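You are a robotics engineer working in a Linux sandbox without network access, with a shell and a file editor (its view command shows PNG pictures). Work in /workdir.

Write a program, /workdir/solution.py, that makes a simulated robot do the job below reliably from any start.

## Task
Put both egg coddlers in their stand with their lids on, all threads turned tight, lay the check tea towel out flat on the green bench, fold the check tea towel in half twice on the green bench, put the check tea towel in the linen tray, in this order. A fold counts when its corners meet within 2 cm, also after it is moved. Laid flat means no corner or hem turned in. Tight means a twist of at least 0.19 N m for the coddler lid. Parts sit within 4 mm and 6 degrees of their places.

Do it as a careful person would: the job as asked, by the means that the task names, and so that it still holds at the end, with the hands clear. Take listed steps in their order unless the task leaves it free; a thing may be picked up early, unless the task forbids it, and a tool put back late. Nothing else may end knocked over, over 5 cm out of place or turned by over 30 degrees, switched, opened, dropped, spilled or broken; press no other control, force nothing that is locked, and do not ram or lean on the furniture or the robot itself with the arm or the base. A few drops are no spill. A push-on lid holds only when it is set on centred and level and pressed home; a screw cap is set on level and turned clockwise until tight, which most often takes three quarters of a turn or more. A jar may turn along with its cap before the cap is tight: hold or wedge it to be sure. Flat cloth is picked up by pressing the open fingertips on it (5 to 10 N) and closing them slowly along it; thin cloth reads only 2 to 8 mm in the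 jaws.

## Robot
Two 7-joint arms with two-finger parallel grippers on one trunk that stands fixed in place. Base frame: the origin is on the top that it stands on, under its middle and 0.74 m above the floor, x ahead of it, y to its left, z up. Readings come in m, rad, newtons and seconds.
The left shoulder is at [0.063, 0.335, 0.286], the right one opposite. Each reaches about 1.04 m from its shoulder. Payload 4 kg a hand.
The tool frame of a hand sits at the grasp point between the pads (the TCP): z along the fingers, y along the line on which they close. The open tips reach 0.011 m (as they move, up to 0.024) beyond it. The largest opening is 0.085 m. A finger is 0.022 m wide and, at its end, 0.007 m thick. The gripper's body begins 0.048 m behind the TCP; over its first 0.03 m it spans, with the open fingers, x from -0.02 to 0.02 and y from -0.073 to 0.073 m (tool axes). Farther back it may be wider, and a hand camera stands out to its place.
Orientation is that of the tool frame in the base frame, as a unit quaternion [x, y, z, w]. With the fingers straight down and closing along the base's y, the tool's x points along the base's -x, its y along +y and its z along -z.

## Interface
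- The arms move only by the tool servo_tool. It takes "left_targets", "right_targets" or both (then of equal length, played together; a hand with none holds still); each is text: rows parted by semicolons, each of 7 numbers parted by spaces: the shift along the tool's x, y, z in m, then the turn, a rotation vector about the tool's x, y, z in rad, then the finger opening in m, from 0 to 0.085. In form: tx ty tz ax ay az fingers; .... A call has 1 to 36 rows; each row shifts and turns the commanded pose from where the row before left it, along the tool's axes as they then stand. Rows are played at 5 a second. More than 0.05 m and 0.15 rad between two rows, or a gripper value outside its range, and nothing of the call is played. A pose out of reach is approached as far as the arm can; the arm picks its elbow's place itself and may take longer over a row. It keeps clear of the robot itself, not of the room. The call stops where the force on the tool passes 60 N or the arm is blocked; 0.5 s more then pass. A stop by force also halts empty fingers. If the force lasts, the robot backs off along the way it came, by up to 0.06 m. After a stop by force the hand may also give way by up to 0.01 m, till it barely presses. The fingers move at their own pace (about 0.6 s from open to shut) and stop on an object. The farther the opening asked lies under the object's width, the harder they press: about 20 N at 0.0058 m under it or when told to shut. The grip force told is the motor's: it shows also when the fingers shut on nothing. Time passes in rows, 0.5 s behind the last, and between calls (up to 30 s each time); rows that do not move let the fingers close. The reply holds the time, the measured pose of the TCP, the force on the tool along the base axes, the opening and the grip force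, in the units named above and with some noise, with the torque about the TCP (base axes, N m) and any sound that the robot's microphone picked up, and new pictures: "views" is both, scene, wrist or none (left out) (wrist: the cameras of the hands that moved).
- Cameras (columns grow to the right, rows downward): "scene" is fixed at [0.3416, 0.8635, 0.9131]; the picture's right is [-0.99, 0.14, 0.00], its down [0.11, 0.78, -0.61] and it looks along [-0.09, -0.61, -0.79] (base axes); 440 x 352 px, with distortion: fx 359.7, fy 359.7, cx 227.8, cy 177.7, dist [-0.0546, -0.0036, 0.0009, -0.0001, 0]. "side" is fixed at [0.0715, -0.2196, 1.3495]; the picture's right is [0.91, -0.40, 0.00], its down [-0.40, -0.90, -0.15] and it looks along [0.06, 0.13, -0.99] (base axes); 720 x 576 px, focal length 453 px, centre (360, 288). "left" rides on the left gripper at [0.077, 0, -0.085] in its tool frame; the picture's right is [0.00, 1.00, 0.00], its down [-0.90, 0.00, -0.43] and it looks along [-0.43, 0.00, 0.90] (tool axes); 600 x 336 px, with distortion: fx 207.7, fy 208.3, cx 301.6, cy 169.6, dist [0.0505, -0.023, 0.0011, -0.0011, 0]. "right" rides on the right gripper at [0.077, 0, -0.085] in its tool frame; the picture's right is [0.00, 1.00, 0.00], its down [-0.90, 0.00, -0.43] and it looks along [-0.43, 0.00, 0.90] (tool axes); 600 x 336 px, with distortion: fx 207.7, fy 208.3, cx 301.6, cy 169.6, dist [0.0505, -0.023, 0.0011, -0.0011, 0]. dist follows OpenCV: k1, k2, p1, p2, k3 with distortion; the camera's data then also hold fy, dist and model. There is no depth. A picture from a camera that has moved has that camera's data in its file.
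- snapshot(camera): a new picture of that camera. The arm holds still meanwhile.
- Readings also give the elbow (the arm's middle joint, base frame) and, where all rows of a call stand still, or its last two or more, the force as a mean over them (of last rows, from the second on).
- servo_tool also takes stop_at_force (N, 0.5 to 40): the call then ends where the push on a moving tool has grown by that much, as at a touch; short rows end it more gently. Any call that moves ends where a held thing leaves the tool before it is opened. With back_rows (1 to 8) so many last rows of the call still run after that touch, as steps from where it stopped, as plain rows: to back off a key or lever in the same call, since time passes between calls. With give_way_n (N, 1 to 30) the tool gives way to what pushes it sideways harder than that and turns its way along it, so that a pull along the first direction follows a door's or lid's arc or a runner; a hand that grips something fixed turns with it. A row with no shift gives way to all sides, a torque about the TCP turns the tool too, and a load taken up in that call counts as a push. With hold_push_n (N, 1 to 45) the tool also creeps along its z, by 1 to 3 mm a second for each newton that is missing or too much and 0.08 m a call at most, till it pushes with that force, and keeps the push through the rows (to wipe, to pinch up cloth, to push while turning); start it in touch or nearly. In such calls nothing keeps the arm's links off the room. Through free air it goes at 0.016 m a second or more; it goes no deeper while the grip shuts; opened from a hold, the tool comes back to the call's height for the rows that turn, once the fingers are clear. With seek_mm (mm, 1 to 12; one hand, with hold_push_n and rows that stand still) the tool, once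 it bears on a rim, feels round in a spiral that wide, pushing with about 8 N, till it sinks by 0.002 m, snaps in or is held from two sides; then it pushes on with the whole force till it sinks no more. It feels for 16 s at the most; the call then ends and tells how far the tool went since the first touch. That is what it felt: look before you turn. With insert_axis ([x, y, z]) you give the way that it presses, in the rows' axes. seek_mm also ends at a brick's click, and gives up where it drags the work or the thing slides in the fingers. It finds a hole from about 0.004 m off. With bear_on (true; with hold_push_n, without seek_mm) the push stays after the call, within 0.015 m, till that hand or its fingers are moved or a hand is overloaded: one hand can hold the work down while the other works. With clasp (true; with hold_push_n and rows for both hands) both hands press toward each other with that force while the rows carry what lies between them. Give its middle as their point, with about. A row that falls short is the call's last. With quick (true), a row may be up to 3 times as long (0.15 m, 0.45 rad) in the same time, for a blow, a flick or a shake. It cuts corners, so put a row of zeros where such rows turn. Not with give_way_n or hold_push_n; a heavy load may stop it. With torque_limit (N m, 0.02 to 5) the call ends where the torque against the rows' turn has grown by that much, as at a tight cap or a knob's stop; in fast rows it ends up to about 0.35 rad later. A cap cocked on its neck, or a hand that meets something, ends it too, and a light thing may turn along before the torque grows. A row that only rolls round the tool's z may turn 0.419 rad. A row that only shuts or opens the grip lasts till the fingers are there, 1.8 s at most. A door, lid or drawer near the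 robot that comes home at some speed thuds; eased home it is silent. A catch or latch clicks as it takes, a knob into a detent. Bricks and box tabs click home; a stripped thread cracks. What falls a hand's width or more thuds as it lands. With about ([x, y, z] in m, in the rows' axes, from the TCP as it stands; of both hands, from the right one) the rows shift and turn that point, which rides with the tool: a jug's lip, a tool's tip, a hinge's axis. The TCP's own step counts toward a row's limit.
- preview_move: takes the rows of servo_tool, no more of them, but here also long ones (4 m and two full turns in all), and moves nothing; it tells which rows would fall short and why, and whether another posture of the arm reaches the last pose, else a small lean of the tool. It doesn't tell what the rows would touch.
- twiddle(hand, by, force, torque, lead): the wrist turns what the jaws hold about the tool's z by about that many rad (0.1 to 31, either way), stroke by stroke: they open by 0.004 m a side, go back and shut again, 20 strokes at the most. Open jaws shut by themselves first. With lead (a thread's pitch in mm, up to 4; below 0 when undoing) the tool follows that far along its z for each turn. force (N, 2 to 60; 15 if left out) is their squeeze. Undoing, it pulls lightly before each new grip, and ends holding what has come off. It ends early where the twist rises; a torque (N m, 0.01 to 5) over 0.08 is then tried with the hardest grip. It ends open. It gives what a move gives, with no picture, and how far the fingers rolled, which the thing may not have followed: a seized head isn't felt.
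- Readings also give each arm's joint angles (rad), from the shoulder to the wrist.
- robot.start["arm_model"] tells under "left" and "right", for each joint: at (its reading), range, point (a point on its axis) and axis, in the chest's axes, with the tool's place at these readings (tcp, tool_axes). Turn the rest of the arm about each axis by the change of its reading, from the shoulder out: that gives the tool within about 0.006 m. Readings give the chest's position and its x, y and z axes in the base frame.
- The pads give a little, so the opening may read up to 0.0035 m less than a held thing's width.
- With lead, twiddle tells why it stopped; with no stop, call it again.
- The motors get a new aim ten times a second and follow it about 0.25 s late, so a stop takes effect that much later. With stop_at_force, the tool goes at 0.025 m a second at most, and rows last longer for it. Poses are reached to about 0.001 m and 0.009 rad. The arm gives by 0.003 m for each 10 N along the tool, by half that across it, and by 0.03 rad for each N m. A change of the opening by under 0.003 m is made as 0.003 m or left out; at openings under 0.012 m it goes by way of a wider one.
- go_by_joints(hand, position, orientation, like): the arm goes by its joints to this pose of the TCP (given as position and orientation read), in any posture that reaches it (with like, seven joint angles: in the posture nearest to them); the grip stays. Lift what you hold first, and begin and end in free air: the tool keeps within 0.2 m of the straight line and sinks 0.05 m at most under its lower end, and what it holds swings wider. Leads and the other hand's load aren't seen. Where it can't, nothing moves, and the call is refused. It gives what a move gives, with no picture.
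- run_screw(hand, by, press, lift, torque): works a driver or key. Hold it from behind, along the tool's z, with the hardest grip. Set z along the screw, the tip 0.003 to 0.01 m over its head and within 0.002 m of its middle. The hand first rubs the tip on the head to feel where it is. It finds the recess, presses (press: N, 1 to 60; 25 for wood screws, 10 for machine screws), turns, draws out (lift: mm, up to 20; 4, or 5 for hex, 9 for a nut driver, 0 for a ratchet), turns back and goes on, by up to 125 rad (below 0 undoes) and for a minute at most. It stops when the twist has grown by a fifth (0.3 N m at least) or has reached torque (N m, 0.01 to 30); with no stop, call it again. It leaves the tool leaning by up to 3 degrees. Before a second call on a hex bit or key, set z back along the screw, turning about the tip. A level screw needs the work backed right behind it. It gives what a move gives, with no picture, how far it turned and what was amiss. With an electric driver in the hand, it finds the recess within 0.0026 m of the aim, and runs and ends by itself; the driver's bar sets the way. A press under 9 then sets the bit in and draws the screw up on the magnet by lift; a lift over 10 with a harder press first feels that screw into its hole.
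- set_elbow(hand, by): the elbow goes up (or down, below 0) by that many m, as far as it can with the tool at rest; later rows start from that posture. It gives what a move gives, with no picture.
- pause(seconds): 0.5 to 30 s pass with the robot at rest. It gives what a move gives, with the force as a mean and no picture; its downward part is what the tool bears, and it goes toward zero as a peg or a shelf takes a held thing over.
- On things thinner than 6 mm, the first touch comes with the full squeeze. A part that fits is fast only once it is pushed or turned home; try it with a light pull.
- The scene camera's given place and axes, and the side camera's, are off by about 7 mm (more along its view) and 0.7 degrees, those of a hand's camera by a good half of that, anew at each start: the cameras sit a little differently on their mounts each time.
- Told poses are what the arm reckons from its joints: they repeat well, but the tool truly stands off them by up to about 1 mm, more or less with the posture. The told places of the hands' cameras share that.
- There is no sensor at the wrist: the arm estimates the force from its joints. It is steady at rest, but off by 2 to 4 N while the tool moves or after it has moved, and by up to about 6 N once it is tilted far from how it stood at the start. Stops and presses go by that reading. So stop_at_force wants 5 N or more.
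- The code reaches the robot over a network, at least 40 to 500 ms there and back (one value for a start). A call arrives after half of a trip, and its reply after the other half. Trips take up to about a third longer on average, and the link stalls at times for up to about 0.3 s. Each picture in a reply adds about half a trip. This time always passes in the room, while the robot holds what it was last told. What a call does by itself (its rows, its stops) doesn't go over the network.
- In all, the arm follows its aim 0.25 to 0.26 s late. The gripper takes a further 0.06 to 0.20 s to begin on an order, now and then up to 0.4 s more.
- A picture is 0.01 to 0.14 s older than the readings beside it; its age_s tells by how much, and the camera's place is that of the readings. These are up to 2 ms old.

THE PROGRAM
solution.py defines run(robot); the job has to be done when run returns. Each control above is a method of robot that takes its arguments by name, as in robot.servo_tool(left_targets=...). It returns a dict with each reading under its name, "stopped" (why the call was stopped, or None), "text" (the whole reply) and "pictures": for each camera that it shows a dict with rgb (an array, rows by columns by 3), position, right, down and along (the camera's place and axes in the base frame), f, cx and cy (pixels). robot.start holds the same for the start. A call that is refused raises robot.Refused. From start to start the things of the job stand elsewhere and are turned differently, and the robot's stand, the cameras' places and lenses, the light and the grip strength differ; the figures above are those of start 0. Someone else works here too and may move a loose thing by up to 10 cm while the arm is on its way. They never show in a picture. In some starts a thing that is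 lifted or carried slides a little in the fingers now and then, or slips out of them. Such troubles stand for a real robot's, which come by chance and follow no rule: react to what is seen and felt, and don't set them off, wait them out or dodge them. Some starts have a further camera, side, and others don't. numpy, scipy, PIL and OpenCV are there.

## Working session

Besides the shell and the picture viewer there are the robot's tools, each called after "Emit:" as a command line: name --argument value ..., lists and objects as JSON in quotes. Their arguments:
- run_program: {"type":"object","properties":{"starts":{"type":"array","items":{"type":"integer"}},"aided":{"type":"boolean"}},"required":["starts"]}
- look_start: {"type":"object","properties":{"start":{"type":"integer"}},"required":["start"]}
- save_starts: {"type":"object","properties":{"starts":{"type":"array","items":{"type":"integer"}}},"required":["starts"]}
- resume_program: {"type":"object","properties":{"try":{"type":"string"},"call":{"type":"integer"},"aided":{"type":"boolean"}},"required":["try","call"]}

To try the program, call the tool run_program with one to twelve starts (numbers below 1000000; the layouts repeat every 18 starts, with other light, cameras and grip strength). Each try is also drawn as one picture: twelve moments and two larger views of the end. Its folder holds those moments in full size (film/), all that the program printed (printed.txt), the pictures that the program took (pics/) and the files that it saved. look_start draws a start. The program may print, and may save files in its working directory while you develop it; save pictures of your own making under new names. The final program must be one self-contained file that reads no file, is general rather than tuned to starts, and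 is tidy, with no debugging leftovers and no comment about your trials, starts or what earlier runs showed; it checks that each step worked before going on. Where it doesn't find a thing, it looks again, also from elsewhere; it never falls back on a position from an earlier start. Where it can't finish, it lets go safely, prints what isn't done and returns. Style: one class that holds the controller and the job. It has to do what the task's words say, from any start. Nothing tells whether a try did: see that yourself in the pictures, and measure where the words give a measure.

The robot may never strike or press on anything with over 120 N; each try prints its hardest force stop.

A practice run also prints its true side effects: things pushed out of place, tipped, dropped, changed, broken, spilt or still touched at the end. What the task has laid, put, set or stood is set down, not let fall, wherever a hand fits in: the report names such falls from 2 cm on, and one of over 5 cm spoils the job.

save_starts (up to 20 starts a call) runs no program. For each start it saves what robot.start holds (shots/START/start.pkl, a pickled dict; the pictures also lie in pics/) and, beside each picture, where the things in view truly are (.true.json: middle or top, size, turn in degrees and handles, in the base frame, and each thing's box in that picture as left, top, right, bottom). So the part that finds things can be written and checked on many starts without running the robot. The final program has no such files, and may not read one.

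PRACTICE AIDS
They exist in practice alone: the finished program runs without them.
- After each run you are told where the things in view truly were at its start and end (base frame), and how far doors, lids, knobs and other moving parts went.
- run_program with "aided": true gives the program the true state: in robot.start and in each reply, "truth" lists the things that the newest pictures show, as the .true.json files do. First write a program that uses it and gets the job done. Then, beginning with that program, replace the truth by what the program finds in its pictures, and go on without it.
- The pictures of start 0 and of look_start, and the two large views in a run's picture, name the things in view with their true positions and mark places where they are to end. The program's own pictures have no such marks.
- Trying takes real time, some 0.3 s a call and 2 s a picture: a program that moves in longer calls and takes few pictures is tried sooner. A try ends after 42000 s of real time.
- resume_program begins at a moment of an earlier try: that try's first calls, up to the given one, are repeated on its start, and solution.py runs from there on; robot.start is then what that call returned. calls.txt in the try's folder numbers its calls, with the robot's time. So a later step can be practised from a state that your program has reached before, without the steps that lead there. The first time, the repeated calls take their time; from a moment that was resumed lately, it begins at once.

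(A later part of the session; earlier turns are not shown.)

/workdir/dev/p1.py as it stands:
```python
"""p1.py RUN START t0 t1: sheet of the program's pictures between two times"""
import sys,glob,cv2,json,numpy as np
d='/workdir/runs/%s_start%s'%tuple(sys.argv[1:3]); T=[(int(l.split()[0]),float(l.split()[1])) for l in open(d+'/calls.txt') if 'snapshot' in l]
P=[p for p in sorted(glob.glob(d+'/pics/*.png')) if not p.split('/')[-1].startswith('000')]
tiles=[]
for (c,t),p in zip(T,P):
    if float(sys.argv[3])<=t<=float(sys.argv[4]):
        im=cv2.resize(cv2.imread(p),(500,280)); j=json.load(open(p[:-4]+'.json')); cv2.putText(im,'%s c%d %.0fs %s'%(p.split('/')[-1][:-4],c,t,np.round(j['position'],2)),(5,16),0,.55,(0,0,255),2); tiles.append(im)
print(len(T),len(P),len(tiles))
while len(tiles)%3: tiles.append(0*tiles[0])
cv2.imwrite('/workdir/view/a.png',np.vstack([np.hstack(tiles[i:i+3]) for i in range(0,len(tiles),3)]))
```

```bash
cd /workdir; cat src/00_head.py src/90_run.py; cat src/10_motion.py
```

```text
"""Close two egg coddlers and stand them in their stand; spread, fold and stow a tea towel.

A pose is the vector (x, y, z, yaw, tilt, roll). The hand camera sits on the side that yaw points to;
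a positive tilt swings the fingers from straight down toward that side, a positive roll to its left.
"""
from contextlib import suppress
from itertools import product

import cv2
import numpy as np
from scipy import ndimage, optimize
from scipy.spatial.transform import Rotation

HANDS = ("left", "right")
TROUBLES = (RuntimeError, ValueError)   # a step that fails, or pictures that make no sense
OPEN = 0.085
TO_WRIST = 0.31
SHOULDER = 0.286
MAST = ((0.0, 0.0, 0.025, 2.0), (0.0, 0.0, 0.055, 0.12))   # upright cylinders: x, y, radius, top

BENCH_DEPTH = 0.68
FAR = 1500                          # pixels this far out stand for what a camera cannot show
CELL = 0.004                        # grain of the maps of the bench
SURVEY = (((0.32, 0.14, 0.33, -1.57, 0.2), (0.4, 0.3, 0.33, 0, 0.15), (0.3, 0.3, 0.33, 1.57, 0.3),
           (0.24, 0.54, 0.33, 1.57, 0.15)),
          ((0.12, 0.62, 0.25, 1.57, 0), (0.42, 0.5, 0.25, 0, 0.1), (0.42, 0.1, 0.25, 0, 0.1)),
          ((0.3, 0.5, 0.22, 0.8, -0.1), (0.28, 0.12, 0.22, -0.8, -0.1), (0.36, -0.12, 0.3, -1.57, 0.3)))

WELL, WELL_FLOOR = 0.036, 0.012     # a well's distance from the stand's middle, and its floor
LID_RESTS = 0.0525                  # height of a lid's lower edge while it rests loose on a jar
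SEATED = 0.0897                     # the TCP is below this while it presses on a lid that is home
FEEL = 0.003 * np.array([(0, 0), (1, 0), (-1, 0), (0, 1), (0, -1)])   # where to feel for the way past a rim
SWEEP = 5.4                         # turn of one screwing stroke
BULK = {"jar": [(0.027, 0.058)], "lid": [(0.029, 0.013), (0.012, 0.035)],
        "coddler": [(0.029, 0.063), (0.012, 0.085)]}                      # radius and top
GRIPS = {"jar": (0.053, 0.028), "lid": (0.0236, 0.0155), "coddler": (0.0236, 0.065)}   # width, height of tips

LONG, SHORT = 0.432, 0.314          # the towel's sides
PITCH = 0.048                       # size of its checks
FINE = 0.002                        # grain of the map of the towel
TIP = 0.026                         # height of the TCP while the fingertips stand on cloth
BITE = 0.031                        # how far from a hem it is pinched
BRUSH = 0.001                       # height of fingertips that pass over flat cloth, but catch a turned hem
SKEW, JUT = 0.31, 0.049             # folded once, it lies this much askew, a corner this far over the bench's edge
SLANT = 1.2                         # roll of a hand that takes a jutting corner
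NIP = 0.05                          # opening of that hand
TRAY = np.array([0.1375, 0.1075])   # half of the tray's length and width


def wrap(angle):
    return (angle + np.pi) % (2 * np.pi) - np.pi


def heading(angle):
    return np.stack([np.cos(angle), np.sin(angle)], -1)


def bearing(vector):
    return np.arctan2(vector[..., 1], vector[..., 0])


def norm(vector):
    return np.linalg.norm(vector, axis=-1)


def unit(vector):
    return vector / norm(vector)[..., None]


def tool_axes(pose):
    """The tool's x, y and z as the columns of a matrix, for one pose or an array of them."""
    c, s = np.cos(pose[..., 3]), np.sin(pose[..., 3])
    ct, st = np.cos(pose[..., 4]), np.sin(pose[..., 4])
    x, y, z = (np.stack(axis, -1) for axis in ((ct * c, ct * s, st), (s, -c, 0 * c), (st * c, st * s, -ct)))
    cr, sr = np.cos(pose[..., 5:]), np.sin(pose[..., 5:])
    return np.stack([x, cr * y + sr * z, cr * z - sr * y], -1)


def stance(place, z=0.0, yaw=0.0, tilt=0.0):
    """The pose, or the poses, at these places."""
    place = np.asarray(place, float)
    return np.stack(np.broadcast_arrays(place[..., 0], place[..., 1], z, yaw, tilt, 0), -1)


def leftward(vector):
    return vector[..., ::-1] * [-1, 1]


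def raised(pose, by):
    return pose + stance((0, 0), by)


def at_height(pose, z):
    pose = np.array(pose, float)
    pose[..., 2] = z
    return pose


def blend(start, end, steps):
    """Evenly spaced states after start, up to end, along the last axis but one."""
    share = np.linspace(0, 1, steps + 1)[1:, None]
    return start[..., None, :] + share * (end - start)[..., None, :]


def tip_reach(gap):
    """How far the fingertips stand beyond the TCP at this opening."""
    return np.interp(gap, [0, 0.035, 0.058, OPEN], [0.027, 0.0255, 0.021, 0.012])


def hand_balls(gap):
    """Balls (x, y, z, radius) in the tool frame that cover the hand; the first two are the tips."""
    tip, half = tip_reach(gap), gap / 2
    pairs = [(0, half + 0.002, tip - 0.008, 0.008), (0, half + 0.005, tip - 0.026, 0.012),
             (0, half + 0.012, -0.035, 0.017), (0, max(half + 0.01, 0.04), -0.065, 0.021),
             (0, 0.015, -0.115, 0.04), (0.085, 0.033, -0.097, 0.022)]
    middle = [(0.08, 0, -0.097, 0.022), (0, 0, -0.07, 0.022)]
    middle += [(0, 0, -back, 0.047) for back in (0.16, 0.21, 0.26, TO_WRIST)]
    return np.array([(x, side * y, z, r) for x, y, z, r in pairs for side in (1, -1)] + middle)


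def cylinder_gap(balls, cylinders):
    """Distances between balls (..., 4) and upright cylinders (n, 4), as (..., n)."""
    across = norm(balls[..., None, :2] - cylinders[:, :2]) - cylinders[:, 2]
    above = balls[..., None, 2] - cylinders[:, 3]
    outside = np.hypot(np.maximum(across, 0), np.maximum(above, 0))
    return outside + np.minimum(np.maximum(across, above), 0) - balls[..., None, 3]


def grid(x0, x1, y0, y1, cell):
    """Places on the bench as a picture: rows run along x and columns along y."""
    return np.stack(np.meshgrid(np.arange(x0, x1, cell), np.arange(y0, y1, cell), indexing="ij"), -1)


def sample(image, pixels):
    return cv2.remap(image, pixels, None, cv2.INTER_LINEAR)


def largest(mask, weights=1):
    """The connected part of a mask that holds the most weight."""
    labels, count = ndimage.label(mask)
    sums = ndimage.sum_labels(mask * weights, labels, np.arange(count + 1))
    return (labels == np.argmax(sums)) & mask


def summit(values):
    """Row and column of the highest value, to a fraction, and that value (0 if it lies on the edge)."""
    row, column = np.unravel_index(np.argmax(values), values.shape)
    if not (0 < row < values.shape[0] - 1 and 0 < column < values.shape[1] - 1):
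        return np.array([row, column], float), 0.0
    lines = np.array([values[row - 1:row + 2, column], values[row, column - 1:column + 2]])
    return [row, column] + lines @ (-0.5, 0, 0.5) / (lines @ (-1, 2, -1) + 1e-9), values[row, column]


def body(*rings, core=(0, 0)):
    """Points of a convex body: level rings (radius, height), drawn out round a core of these half sizes."""
    out = heading((np.arange(32) + 0.5) * np.pi / 16)
    return np.vstack([np.c_[radius * out + np.sign(out) * core, np.full(32, z)] for radius, z in rings])


SHAPES = {"jar": body((0.0268, 0.02), (0.0268, 0.046), (0.0244, 0.0562)),
          "lid": body((0.028, 0.011), (0.0095, 0.0335)),
          "coddler": body((0.0268, 0.02), (0.0268, 0.046), (0.028, 0.061), (0.0095, 0.0835)),
          "stand": body((0.0305, 0.001), (0.0305, 0.0105), core=(0.0405, 0.005)),
          "tray": body((0.013, 0.001), (0.013, 0.027), core=(0.126, 0.095))}
LOOKS = {"jar": ("grey", 0.046), "lid": ("grey", 0.011), "coddler": ("grey", 0.058),
         "stand": ("brown", 0.01), "tray": ("tan", 0.025)}   # the layer that shows a thing, height of its outline


    # ------------------------------------------------------------------ the job

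    def run(self):
        steps = [(self.get_ready, "looking round"),
                 (self.do_coddlers, "closing the coddlers and standing them in their stand"),
                 (self.do_towel, "spreading and folding the towel and putting it in the tray"),
                 (self.return_tray, "putting the tray back")]
        try:
            while steps:
                steps[0][0]()
                steps.pop(0)
        except TROUBLES as trouble:
            print(f"Stopped, because {trouble}. Not done: {'; '.join(what for _, what in steps)}.")
        for hand in HANDS:
            try:
                self.park(hand)
            except TROUBLES as trouble:
                print(f"The {hand} hand stays where it is: {trouble}.")


def run(robot):
    Job(robot).run()
class Job:
    """The controller of the two arms, and the job that they do."""

    def __init__(self, robot):
        self.robot = robot
        self.now = dict(robot.start)
        self.grip = {hand: OPEN for hand in HANDS}
        chest = np.array(self.now["chest position"])
        self.arms = {}
        for hand in HANDS:
            arm = {key: np.array(value, float) for key, value in robot.start["arm_model"][hand].items()}
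            arm["point"] += chest
            arm["tcp"] += chest
            arm["axis"] /= norm(arm["axis"])[:, None]
            arm["tool_axes"] = Rotation.from_matrix(arm["tool_axes"].T).as_matrix()
            self.arms[hand] = arm
        self.base = {hand: self.arms[hand]["point"][0, :2] for hand in HANDS}
        self.mount = {hand: np.zeros(6) for hand in HANDS}
        self.bench = {"back": -0.1, "front": 0.7}
        self.things, self.settled, self.cloth, self.overview = [], [], np.zeros((0, 2)), []
        self.taken = self.towel = self.tray_home = self.folds = self.margin = None
        self.lane, self.lane_clear, self.brushed = 0.0, False, False
        self.misses, self.pulls, self.draws = 0, 0, []
        self.chance = np.random.default_rng(0)

    # ------------------------------------------------------------------ readings and rows

    def call(self, control, **arguments):
        try:
            reply = getattr(self.robot, control)(**arguments)
        except self.robot.Refused as refusal:
            raise RuntimeError(f"the robot refused {control}: {refusal}") from refusal
        self.now.update(reply)
        return reply

    def pose(self, hand):
        axes = Rotation.from_quat(self.now[hand + "_orientation"]).as_matrix()
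        return np.r_[self.now[hand + "_position"], bearing(axes[:, 0]), np.arcsin(axes[2, 0]),
                     np.arctan2(-axes[2, 1], -axes[2, 2])]

    def gap(self, hand):
        return self.now[hand + "_finger_gap"]

    def play(self, paths, grips=None, **options):
        """Play one row for each pose of the hands' paths. Returns why it stopped, or None."""
        texts = {}
        for hand, path in paths.items():
            places = np.vstack([self.now[hand + "_position"], path[:, :3]])
            turns = Rotation.concatenate([Rotation.from_quat(self.now[hand + "_orientation"]),
                                          Rotation.from_matrix(tool_axes(path))])
            back = turns[:-1].inv()
            openings = np.broadcast_to((grips or {}).get(hand, self.grip[hand]), len(path))
            rows = np.c_[back.apply(np.diff(places, axis=0)), (back * turns[1:]).as_rotvec(), openings]
            texts[hand] = [" ".join(f"{value:.5f}" for value in row) for row in rows]
            self.grip[hand] = float(openings[-1])
        for first in range(0, len(path), 36):
            targets = {hand + "_targets": "; ".join(rows[first:first + 36]) for hand, rows in texts.items()}
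            stopped = self.call("servo_tool", **targets, **options)["stopped"]
            if stopped:
                return stopped
        return None

    def roll(self, hand, turns, grips, **options):
        """Rows that stay in place and only roll about the fingers or work them."""
        turns, grips = np.broadcast_arrays(turns, grips)
        self.grip[hand] = float(grips[-1])
        rows = "; ".join(f"0 0 0 0 0 {turn:.4f} {grip:.4f}" for turn, grip in zip(turns, grips))
        return self.call("servo_tool", **{hand + "_targets": rows}, **options)["stopped"]

    def fingers(self, hand, opening):
        self.roll(hand, [0], opening)
        return self.gap(hand)

    def paced(self, corners, step=0.042, ease=False):
        """Rows along the lines through the hands' corners, all hands keeping time."""
        lines = {}
        for hand, way in corners.items():
            lines[hand] = np.vstack([self.pose(hand), way])
            lines[hand][0, 3] = lines[hand][1, 3] - wrap(lines[hand][1, 3] - lines[hand][0, 3])
        moves = np.stack([np.diff(line, axis=0) for line in lines.values()])
        effort = np.maximum(norm(moves[..., :3]) / step, norm(moves[..., 3:]) / 0.135).max(0)
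        clock = np.r_[0, np.cumsum(effort + 1e-6)]
        share = np.linspace(0, 1, int(clock[-1] * (1.5 if ease else 1)) + 2)[1:]
        ticks = clock[-1] * (share ** 2 * (3 - 2 * share) if ease else share)
        return {hand: np.stack([np.interp(ticks, clock, column) for column in line.T], -1)
                for hand, line in lines.items()}

    def move(self, hand, way, grip=None, step=0.042, **options):
        """Go in straight lines through one pose or several. Returns why it stopped, or None."""
        return self.play(self.paced({hand: way}, step), None if grip is None else {hand: grip}, **options)

    def arrives(self, hand, way, **options):
        """Move through free air. False if the hand is stopped or falls short."""
        stopped = self.move(hand, way, **options)
        return not stopped and norm(self.pose(hand)[:3] - np.atleast_2d(way)[-1, :3]) < 0.012

    def go(self, hand, way, **options):
        if not self.arrives(hand, way, **options):
            raise RuntimeError(f"the {hand} hand did not arrive")

    # ------------------------------------------------------------------ planning

    def chain(self, hand, angles):
        """Joint points, joint axes, TCP and tool axes for a batch of joint angles."""
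        arm = self.arms[hand]
        turn, shift = np.tile(np.eye(3), (len(angles), 1, 1)), np.zeros((len(angles), 3))
        points, axes = [], []
        for point, axis, angle in zip(arm["point"], arm["axis"], (angles - arm["at"]).T):
            points.append(turn @ point + shift)
            axes.append(turn @ axis)
            turn = turn @ Rotation.from_rotvec(angle[:, None] * axis).as_matrix()
            shift = points[-1] - turn @ point
        return np.stack(points, 1), np.stack(axes, 1), turn @ arm["tcp"] + shift, turn @ arm["tool_axes"]

    def arm_balls(self, hand, angles, gap):
        """Balls that cover the hand, then the forearm, then the upper arm, in the base frame."""
        points, _, tcp, axes = self.chain(hand, angles)
        local = hand_balls(gap)
        centres = np.concatenate([tcp[:, None] + local[:, :3] @ axes.transpose(0, 2, 1),
                                  blend(points[:, 5], points[:, 3], 4), blend(points[:, 3], points[:, 1], 5)], 1)
        radii = np.r_[local[:, 3], [0.05] * 9]
        return np.concatenate([centres, np.broadcast_to(radii[:, None], centres.shape[:2] + (1,))], -1)

    def follow(self, hand, paths, angles=None):
        """Joint angles along a batch of paths, as the servo would find them, and what they miss by."""
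        angles = np.broadcast_to(self.now[hand + "_joint angles"] if angles is None else angles, (len(paths), 7))
        course, misses, limits = [], [], self.arms[hand]["range"]
        for poses in paths.transpose(1, 0, 2):
            for _ in range(3):
                points, axes, tcp, turned = self.chain(hand, angles)
                twist = Rotation.from_matrix(tool_axes(poses) @ turned.transpose(0, 2, 1)).as_rotvec()
                error = np.c_[poses[:, :3] - tcp, twist]
                slopes = np.concatenate([np.cross(axes, tcp[:, None] - points), axes], -1)
                square = slopes.transpose(0, 2, 1) @ slopes + 1e-4 * np.eye(6)
                ease = np.clip(angles, limits[:, 0] + 0.25, limits[:, 1] - 0.25) - angles
                rest = error[..., None] - slopes.transpose(0, 2, 1) @ ease[..., None]
                angles = angles + np.clip(ease + (slopes @ np.linalg.solve(square, rest))[..., 0], -0.4, 0.4)
            course.append(angles)
            misses.append(norm(error[:, :3]))
        return np.stack(course, 1), np.stack(misses, 1)

    def slack(self, hand, paths, gap=None, skip=(), angles=None, beside=None):
        """For each path, the least room (m) that it leaves to joint limits, the robot and the things.

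        beside holds the joint angles of the other arm along the paths, if that moves too.
        """
        course, misses = self.follow(hand, paths, angles)
        limits = self.arms[hand]["range"]
        rooms = [0.12 * np.minimum(course - limits[:, 0], limits[:, 1] - course).min(-1),
                 0.12 * (course[..., 3] - 0.35), 0.05 - 10 * misses]
        balls = self.arm_balls(hand, course.reshape(-1, 7), self.grip[hand] if gap is None else gap)
        balls = balls.reshape(course.shape[:2] + (-1, 4))
        other = HANDS[hand == "left"]
        fixed = np.array(MAST + ((*self.base[other], 0.05, 0.35),))
        rooms.append(cylinder_gap(balls, fixed).min((-1, -2)) - 0.012)
        rooms.append(cylinder_gap(balls[:, :, :-7], np.array([(*self.base[hand], 0.05, 0.35)])).min((-1, -2)) - 0.012)
        rooms.append((balls[..., 0] - balls[..., 3]).min(-1) - self.bench["back"] - 0.01)
        aloft = np.maximum(balls[..., 2] + 0.01, balls[..., 0] - self.bench["front"]) - balls[..., 3]
        rooms.append(aloft[..., 2:].min(-1))
        things = [cylinder for thing in self.things if not any(thing is one for one in skip)
                  for cylinder in self.cylinders(thing)]
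        if things:
            rooms.append(2 * cylinder_gap(balls, np.array(things)).min((-1, -2)))
        if beside is None:
            theirs = self.arm_balls(other, np.array([self.now[other + "_joint angles"]]), self.grip[other])[0]
        else:
            theirs = self.arm_balls(other, beside.reshape(-1, 7), gap).reshape(course.shape[:2] + (1, -1, 4))
        apart = norm(balls[..., None, :3] - theirs[..., :3]) - balls[..., None, 3] - theirs[..., 3]
        rooms = np.array(rooms + [apart.min((-1, -2)) - 0.012])
        if angles is None:      # a tight spot that the arm is in already must not keep it from leaving
            rooms -= np.minimum(rooms[..., :1] - 0.01, 0) * np.linspace(1, 0, rooms.shape[-1])
        return np.min(rooms, axis=(0, 2))

    def twist(self, hand, poses):
        """How far the hand is turned in these poses from the way that its arm points."""
        return wrap(poses[..., 3] - bearing(poses[..., :2] - self.base[hand]))

    def routes(self, hand, start, goals, over, varied=False):
        """Paths from start to the goals: up to the height over, round the arm's base, and down.

        Varied ones, but for the first, swerve to the arm's own side and time their parts by chance.
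        """
        start, goals = np.broadcast_arrays(start, goals)
        ends = []
        for pose in (start, goals):
            away = pose[..., :2] - self.base[hand]
            ends.append(np.stack([norm(away), bearing(away), np.maximum(pose[..., 2], over),
                                  self.twist(hand, pose), pose[..., 4], pose[..., 5]], -1))
        share, swerve = np.linspace(0, 1, 17)[:, None], 0
        if varied:
            amount = np.linspace(0, 1, len(goals))[:, None, None] ** 0.5
            late, early = 0.4 * amount * self.chance.random((2, len(goals), 1, 6))
            swerve = amount * self.chance.random(late.shape) * np.sin(np.pi * share)
            swerve *= (0.08, np.sign(self.base[hand][1]), 0.1, 0, 0, 0)
            share = np.clip((share - late) / (1 - late - early), 0, 1)
        polar = ends[0][..., None, :] + share * (ends[1] - ends[0])[..., None, :] + swerve
        arc = np.concatenate([self.base[hand] + polar[..., :1] * heading(polar[..., 1]), polar[..., 2:]], -1)
        arc[..., 3] += polar[..., 1]
        first, last = arc[..., 0, :], arc[..., -1, :]
        return np.concatenate([blend(at_height(first, start[..., 2]), first, 3), arc[..., 1:, :],
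                               blend(last, at_height(last, goals[..., 2]), 5)], -2)

    def pick_route(self, hand, goals, over, gap=None, skip=(), merit=0.0):
        """The best of the routes to several goals that would all do, or None if none is free."""
        start = self.pose(hand)
        paths = self.routes(hand, start, goals, over)
        room = self.slack(hand, paths, gap, skip)
        turning = norm(paths[:, -1, 3:] - paths[:, 0, 3:])
        best = np.argmax(np.minimum(room, 0.03) + np.where(room > 0, merit - 0.002 * turning, -1))
        return paths[best] if room[best] > 0 else None

    def elbow_up(self, hand, pose):
        """Joint angles that reach a pose with the elbow up."""
        azimuth, sense = bearing(pose[:2] - self.base[hand]), np.sign(self.arms[hand]["axis"][0, 2])
        seed = [sense * azimuth, 0.4, 0, 1.8, 0, 1.0, sense * wrap(pose[3] - azimuth)]
        return self.follow(hand, np.tile(pose, (1, 4, 1)), np.array(seed))[0][0, -1]

    def rest(self, hand):
        return stance(self.base[hand] + [0.32, 0], 0.33, 0, 0.15)

    def unwind(self, hand, pose):
        """Go by the joints to a pose in free air, into the posture with the elbow up."""
        self.call("go_by_joints", hand=hand, position=pose[:3].tolist(), like=self.elbow_up(hand, pose).tolist(),
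                  orientation=Rotation.from_matrix(tool_axes(pose)).as_quat().tolist())

    def lift_elbow(self, hand, slump=0.01):
        """Bring an elbow that has swung sideways, and so sunk by more than slump, back up.

        An upright upper arm picks up a twist instead, which is taken out.
        """
        for _ in range(2):
            points = self.chain(hand, np.array([self.now[hand + "_joint angles"]]))[0][0]
            line = unit(points[5] - points[1])
            out = points[3] - points[1] - line * (line @ (points[3] - points[1]))
            missing = norm(out) * norm(line[:2]) - out[2]
            if missing > slump:
                self.call("set_elbow", hand=hand, by=min(float(missing) + 0.005, 0.3))
            if missing < 0.3:
                break
        _, lean, twist = np.abs(self.now[hand + "_joint angles"][:3])
        if lean < 0.35 and twist > 0.7 and self.pose(hand)[2] > 0.05:
            with suppress(RuntimeError):
                self.unwind(hand, self.pose(hand))

    def planned(self, hand, plan):
        """The path that plan() gives from here or, failing that, from a fresh posture."""
        self.lift_elbow(hand, 0.07)
        path = plan()
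        if path is None:
            here = self.pose(hand)
            away = here[:2] - self.base[hand]
            fresh = stance(self.base[hand] + away * max(1, 0.32 / norm(away)), max(here[2], 0.22), bearing(away))
            self.move(hand, self.routes(hand, here, fresh, 0.22))
            self.unwind(hand, fresh)
            path = plan()
        return path

    def travel(self, hand, goals, grip=None, over=0.2, needed=True):
        """Take the empty hand through the air to one of these poses, the earlier ones preferred."""
        goals = np.atleast_2d(goals)
        if norm(self.pose(hand)[:3] - goals[0, :3]) < 0.005 and abs(wrap(self.pose(hand)[3] - goals[0, 3])) < 0.05:
            return True
        merit = -0.003 * np.arange(len(goals))
        path = self.planned(hand, lambda: self.pick_route(hand, goals, over, grip, merit=merit))
        there = path is not None and self.arrives(hand, path, grip=grip)
        if needed and not there:
            raise RuntimeError(f"the {hand} hand finds no free way")
        return there

    def park(self, hand):
        side = np.sign(self.base[hand][1])
        self.travel(hand, self.rest(hand) + stance((0, side * 0.05)), grip=OPEN)
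        self.lift_elbow(hand)
```

View /workdir/view/a.png

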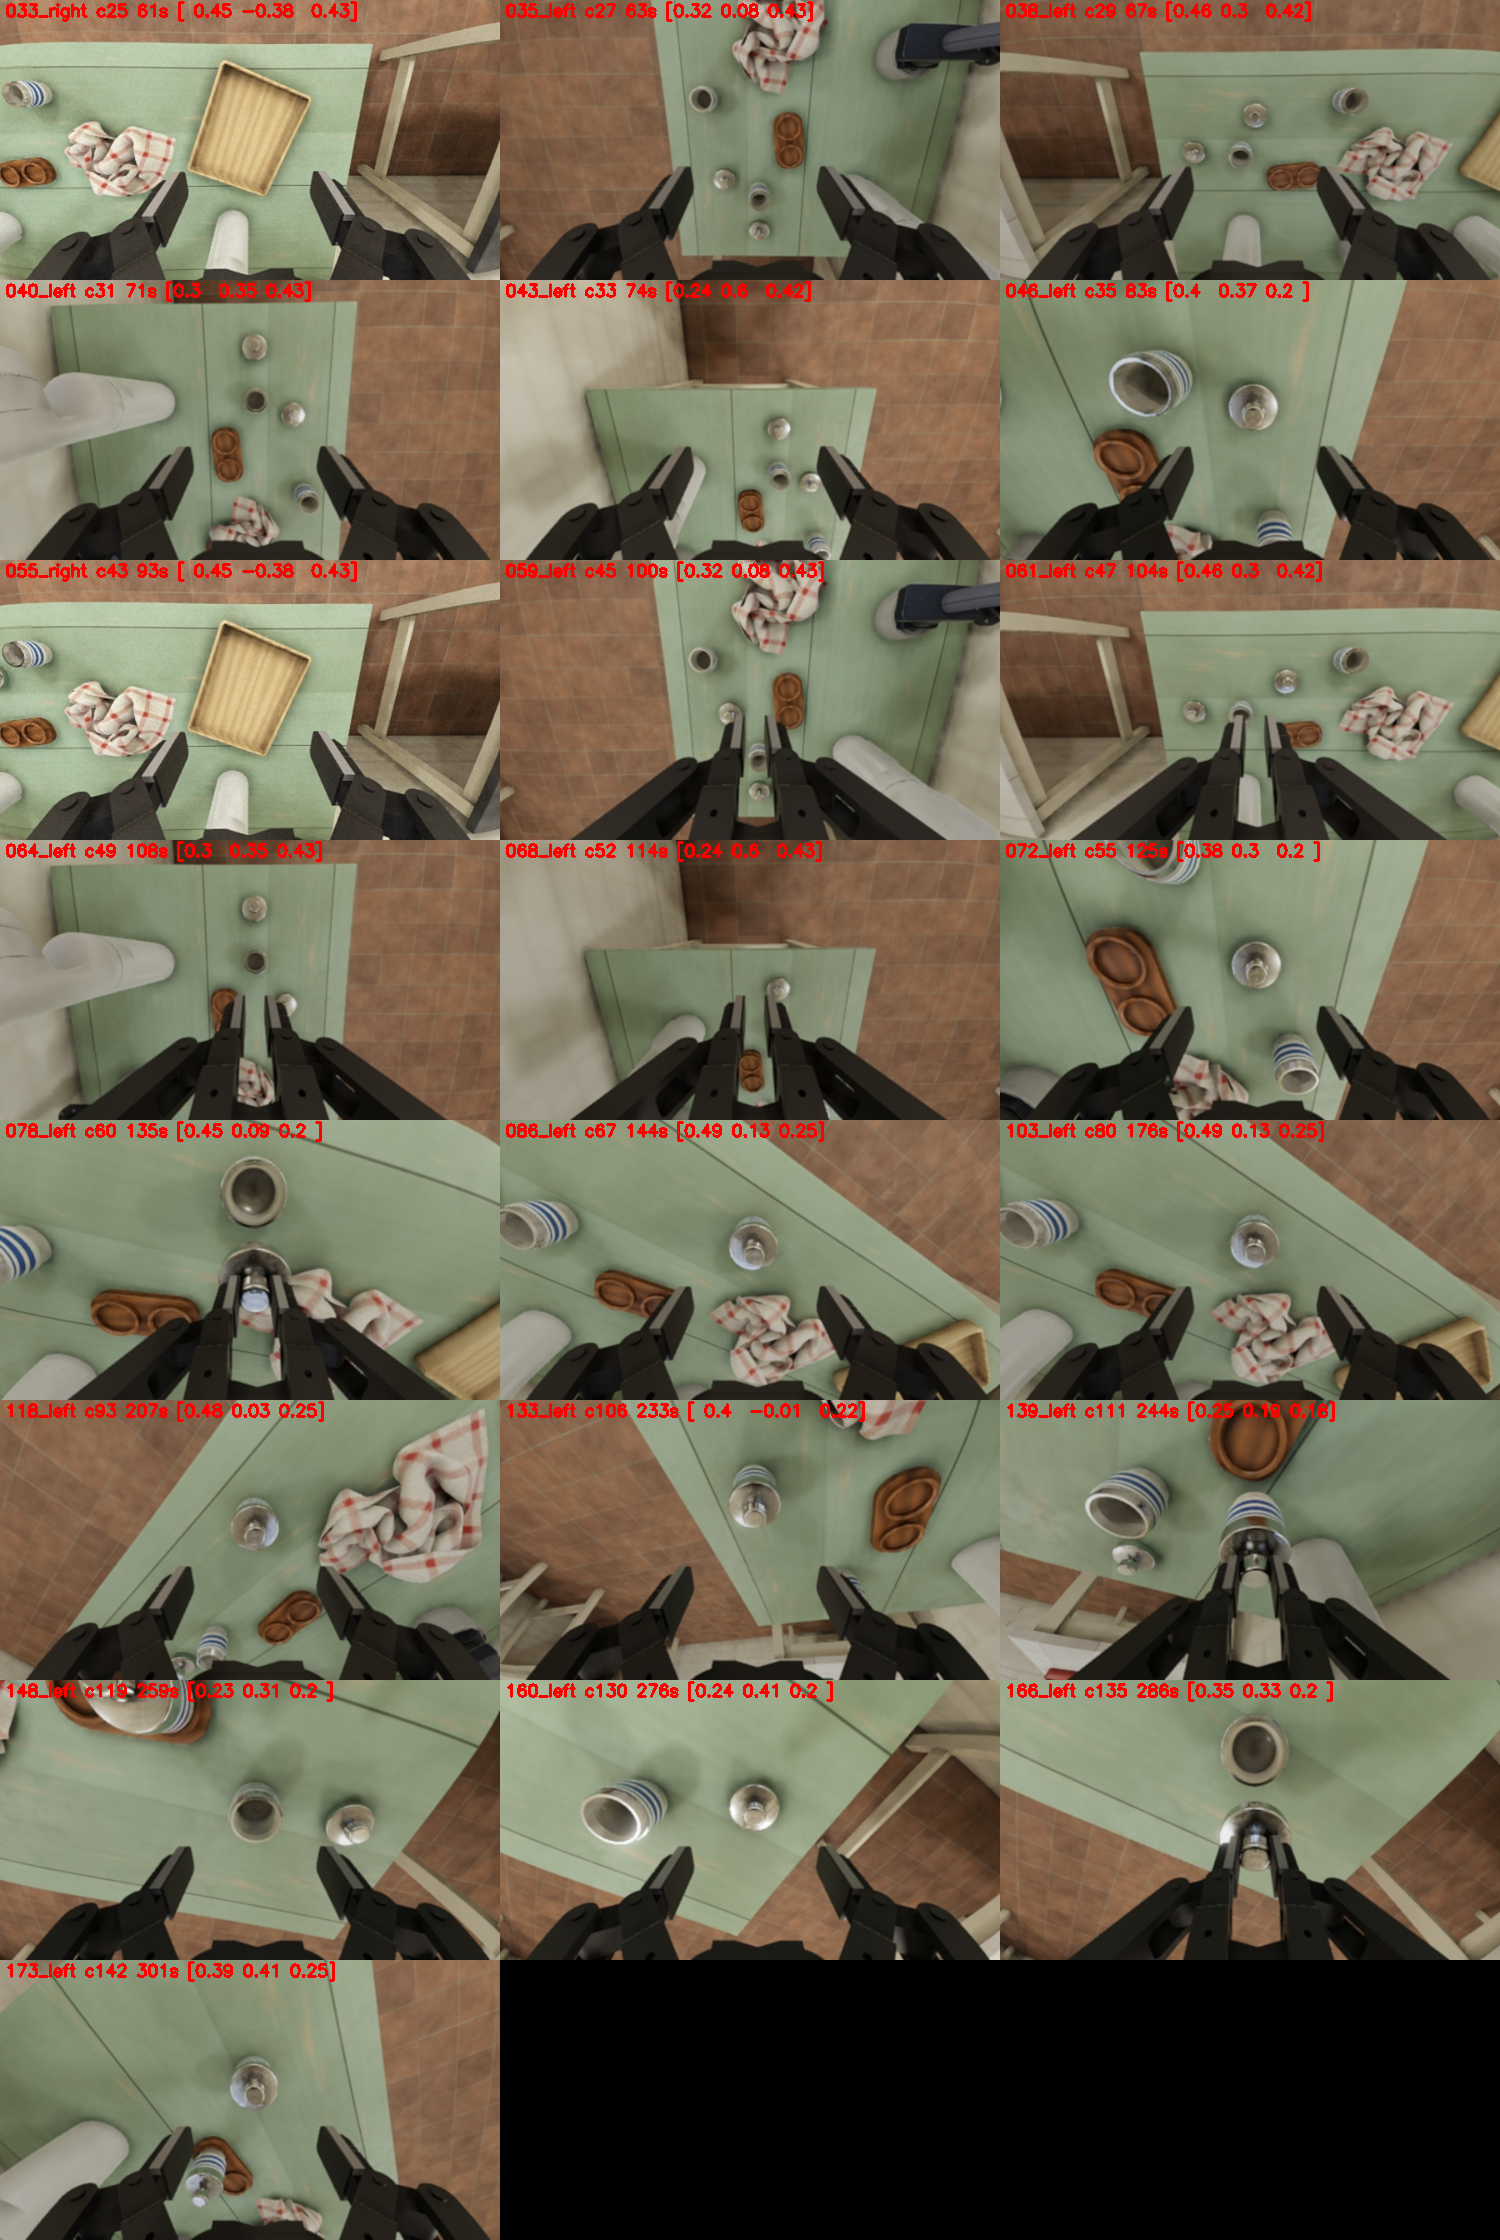

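```bash
cd /workdir; python3 dev/p1.py 045 1047 380 500; sed -n 165,215p runs/045_start1047/calls.txt | tr '\n' ';'
```

```text
116 116 12
165 356.5 s servo_tool;166 357.9 s servo_tool;167 362.5 s servo_tool;168 362.8 s snapshot;169 364.4 s servo_tool;170 366.6 s servo_tool;171 368.5 s servo_tool;172 369.9 s servo_tool;173 371.8 s servo_tool;174 373.2 s servo_tool;175 375.2 s servo_tool;176 380.0 s servo_tool;177 381.6 s servo_tool;178 383.2 s servo_tool;179 384.4 s servo_tool;180 386.1 s servo_tool;181 386.4 s snapshot;182 388.0 s servo_tool;183 390.2 s servo_tool;184 391.7 s servo_tool;185 396.4 s servo_tool;186 396.7 s snapshot;187 398.4 s servo_tool;188 399.3 s servo_tool;189 400.6 s servo_tool;190 402.4 s servo_tool;191 403.4 s servo_tool;192 405.0 s servo_tool;193 406.7 s servo_tool;194 407.7 s servo_tool;195 409.8 s servo_tool;196 411.6 s servo_tool;197 413.2 s servo_tool;198 414.4 s servo_tool;199 417.2 s go_by_joints;200 422.7 s servo_tool;201 423.0 s snapshot;202 423.5 s snapshot;203 424.6 s snapshot;204 425.1 s snapshot;205 429.6 s servo_tool;206 433.9 s go_by_joints;207 436.5 s servo_tool;208 438.7 s servo_tool;209 440.1 s servo_tool;210 443.1 s servo_tool;211 444.3 s servo_tool;212 445.5 s servo_tool;213 449.1 s servo_tool;214 449.4 s snapshot;215 449.9 s snapshot;
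```

View /workdir/view/a.png

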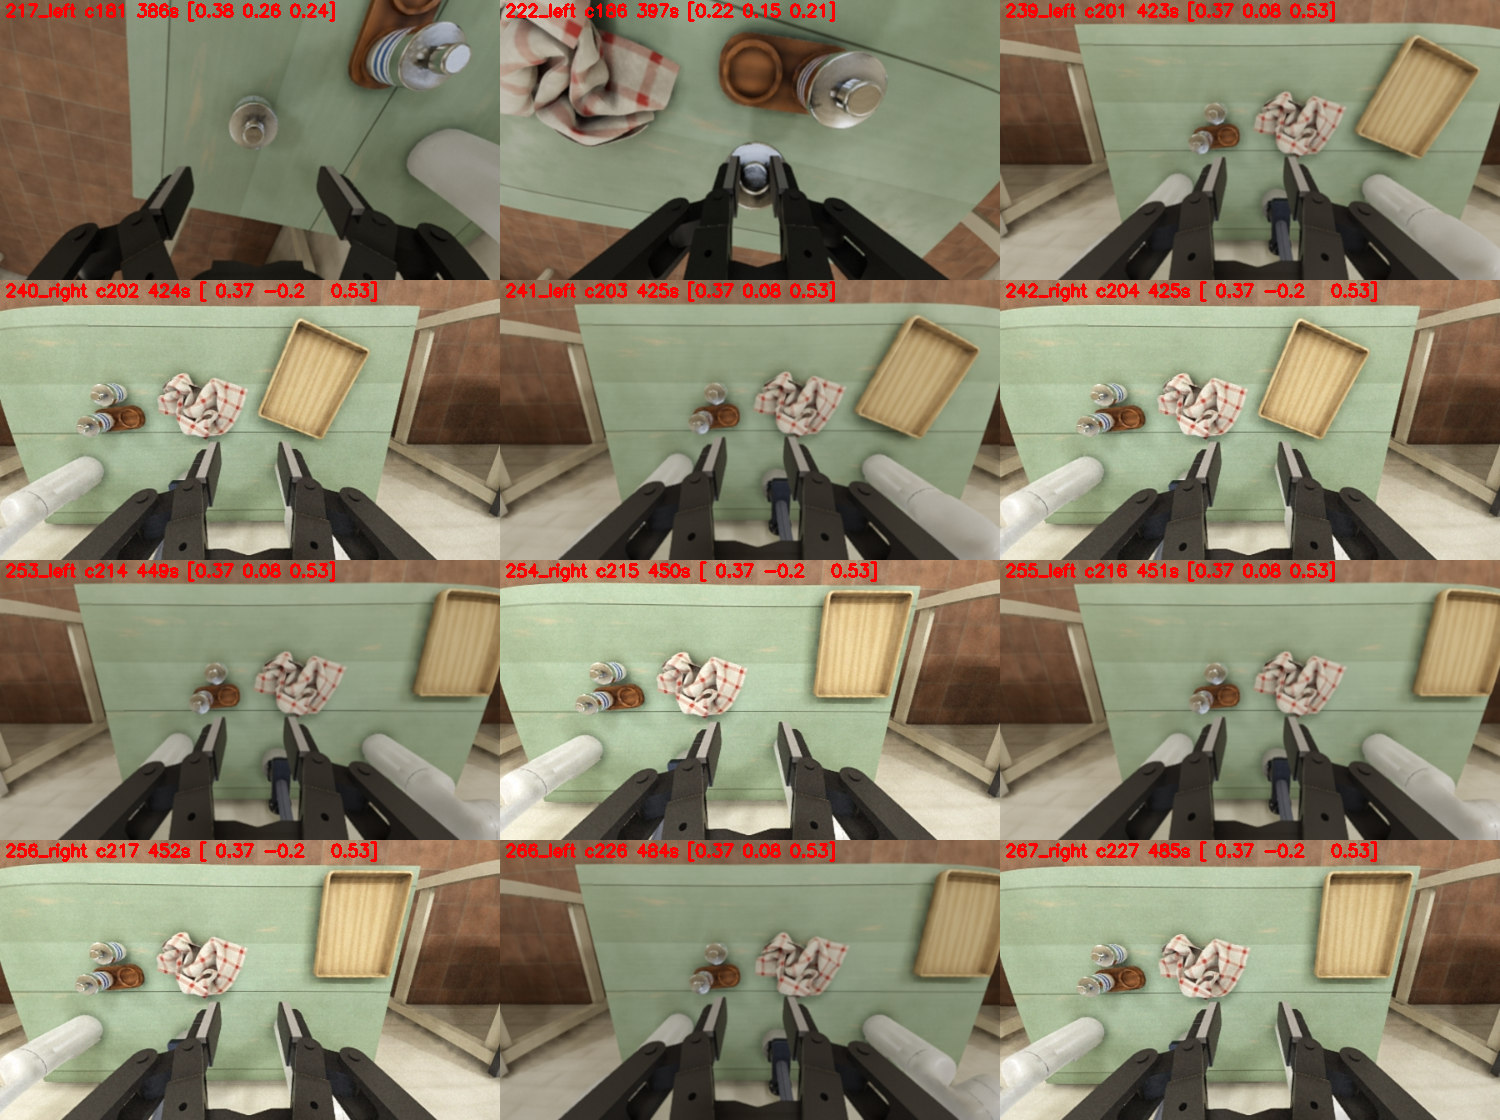

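```bash
cd /workdir; cat dev/devbase.py | head -80; cat build.sh final.sh; ls dev; sed -n 105,130p runs/045_start1046/calls.txt | tr '\n' ';'; ls runs/045_start1047/film | head -20
```

```text
# ======================= DEV =======================
import builtins, pickle, traceback, re
np.set_printoptions(precision=4, suppress=True, linewidth=200)
_log=open('log.txt','w')
def log(*a): builtins.print(*a,file=_log,flush=True)
_said=[]
def print(*a):
    log('PRINT',*a)
    if a not in _said: builtins.print(*[str(x)[:70] for x in a])
    _said.append(a)
    if _said.count(a)>5: raise SystemError('limit')
class DevJob(Job):
    def __init__(s,robot):
        s.truth=robot.start.get('truth'); s.npic=0; s.ncall=0
        Job.__init__(s,robot)
        s.layout=None
    def call(s,control,**a):
        r=Job.call(s,control,**a); s.ncall+=1
        if r.get('truth'):
            names={t['name'] for t in r['truth']}
            s.truth=r['truth']+[t for t in (s.truth or []) if t['name'] not in names]
        if re.search('short|could not|reach|thud|sound|heard',r.get('text','').split('truth')[0][:1500]): log('  [%d] TEXT'%s.ncall,[l[:200] for l in r['text'].split('\n') if re.search('short|could not|reach|thud|sound|heard',l)][:2])
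        if r.get('stopped'): log('  [%d] stopped:'%s.ncall,r['stopped'][:110])
        return r
    def true(s,name): return [t for t in s.truth or [] if t['name']==name]
    def look(s,hand,tag=''):
        p=Job.look(s,hand); s.npic+=1
        q={k:v for k,v in p.items() if k in('rgb','position','right','down','along','f','fy','cx','cy','dist','hand','gap','angles','gaps')}
        q['truth']=s.truth; q['tag']=tag; q['pose']=s.pose(hand); q['call']=s.ncall
        pickle.dump(q,open('look%03d.pkl'%s.npic,'wb')); return p
    def note(s,tag,hand='left'):
        r=s.now; p=s.pose(hand); extra=''
        if s.truth and s.true('egg coddler'):
            a,b=[min(s.true(n),key=lambda t:norm(np.array(t['centre'][:2])-p[:2])) for n in('egg coddler','coddler lid')]
            extra='jar %s %s lid %s tilt %s rel %d'%(a['centre'],a.get('tilt'),b['centre'],b.get('tilt'),(a['yaw']-b['yaw'])%360)
        log('[%d] %.0fs'%(s.ncall,r['time_s']),tag,p,'gap',r[hand+'_finger_gap'],r[hand+'_grip_force'],'F',r[hand+'_wrist_force'],'Mz',r[hand+'_moment'][2],extra)
    def errors(s,things):
        out=[]
        for t in things:
            n={'jar':'egg coddler','coddler':'egg coddler','lid':'coddler lid','stand':'coddler stand','tray':'dry tray'}[t['kind']]
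            c=[np.array((u.get('centre') or u['top'])[:2]) for u in s.true(n)]
            if c: out.append('%s %s (%.2f)'%(t['kind'],np.round(1000*min((t['at']-x for x in c),key=norm),1),t.get('score',0)))
        return ' '.join(out)
    def locate(s,thing,picture,*a):
        try: Job.locate(s,thing,picture,*a)
        finally: log('  [%d] locate pic %d'%(s.ncall,s.npic),s.errors([dict(thing,score=s.fit(dict(thing),[picture]))]))
    def sort_out(s,pictures):
        Job.sort_out(s,pictures); log('[%d] survey'%s.ncall,s.bench,s.errors(s.things))
    def calibrate(s,pictures):
        r=Job.calibrate(s,pictures); log('calibrated',r,len(pictures),s.mount[pictures[0]['hand']]*1000); return r
    def main(s): pass
def run(robot):
    job=Experiment(robot)
    try: job.main()
    except Exception: log(traceback.format_exc()); builtins.print('FAILED',traceback.format_exc()[-100:])
#!/bin/bash
# build.sh [dev files...] : concatenates src/*.py (and dev overrides) into solution.py
cd /workdir; cat src/*.py "$@" > solution.py
#!/bin/bash
# final.sh : the final solution.py = src without the dev notes
cd /workdir; cat src/*.py | grep -v '^ *self\.note(' > solution.py; python3 -m py_compile solution.py && grep -c note solution.py; awk 'length>120' solution.py; wc -l solution.py
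b1.py
base.py
bz.sh
cam.py
crop.py
data.py
devbase.py
e1.py
e2.py
e3.py
e4.py
e5.py
e6.py
e7.py
ed.py
end.py
f0.py
f1.py
f2.py
f3.py
f4.py
f5.py
fake.py
fit.py
kin0.py
layouts.py
mk.py
model.py
o1.py
o2.py
o3.py
o4.py
off.py
old40.txt
old40b.txt
p1.py
rc.py
rep.sh
s1.py
show.sh
slides.py
states.py
t1.py
t10.py
t11.py
t12.py
t4.py
t6.py
t7.py
t8.py
t9.py
top.py
tops.py
v1.py
v2.py
v3.py
v4.py
v5.py
v6.py
v7.py
x1.py
x2.py
x3.py
x4.py
x5.py
x6.py
x7.py
x8.py
x9.py
xc.py
y1.py
y2.py
y3.py
y4.py
z1.py
z2.py
z3.py
z4.py
z5.py
z6.py
z7.py
zz.py
105 215.9 s servo_tool;106 217.0 s servo_tool;107 218.1 s servo_tool;108 221.8 s servo_tool;109 221.9 s snapshot;110 223.4 s servo_tool;111 225.5 s servo_tool;112 227.2 s servo_tool;113 229.8 s servo_tool;114 230.7 s servo_tool;115 231.5 s servo_tool;116 233.5 s servo_tool;117 234.7 s servo_tool;118 235.8 s servo_tool;119 240.3 s servo_tool;120 240.4 s snapshot;121 241.9 s servo_tool;122 243.9 s servo_tool;123 245.7 s servo_tool;124 254.1 s servo_tool;125 254.2 s snapshot;126 261.1 s servo_tool;127 265.6 s servo_tool;128 267.6 s servo_tool;129 268.8 s servo_tool;130 268.9 s snapshot;00_0s.png
01_58s.png
02_99s.png
03_165s.png
04_238s.png
05_380s.png
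06_532s.png
07_774s.png
08_905s.png
09_1118s.png
10_1315s.png
11_1613s.png
```

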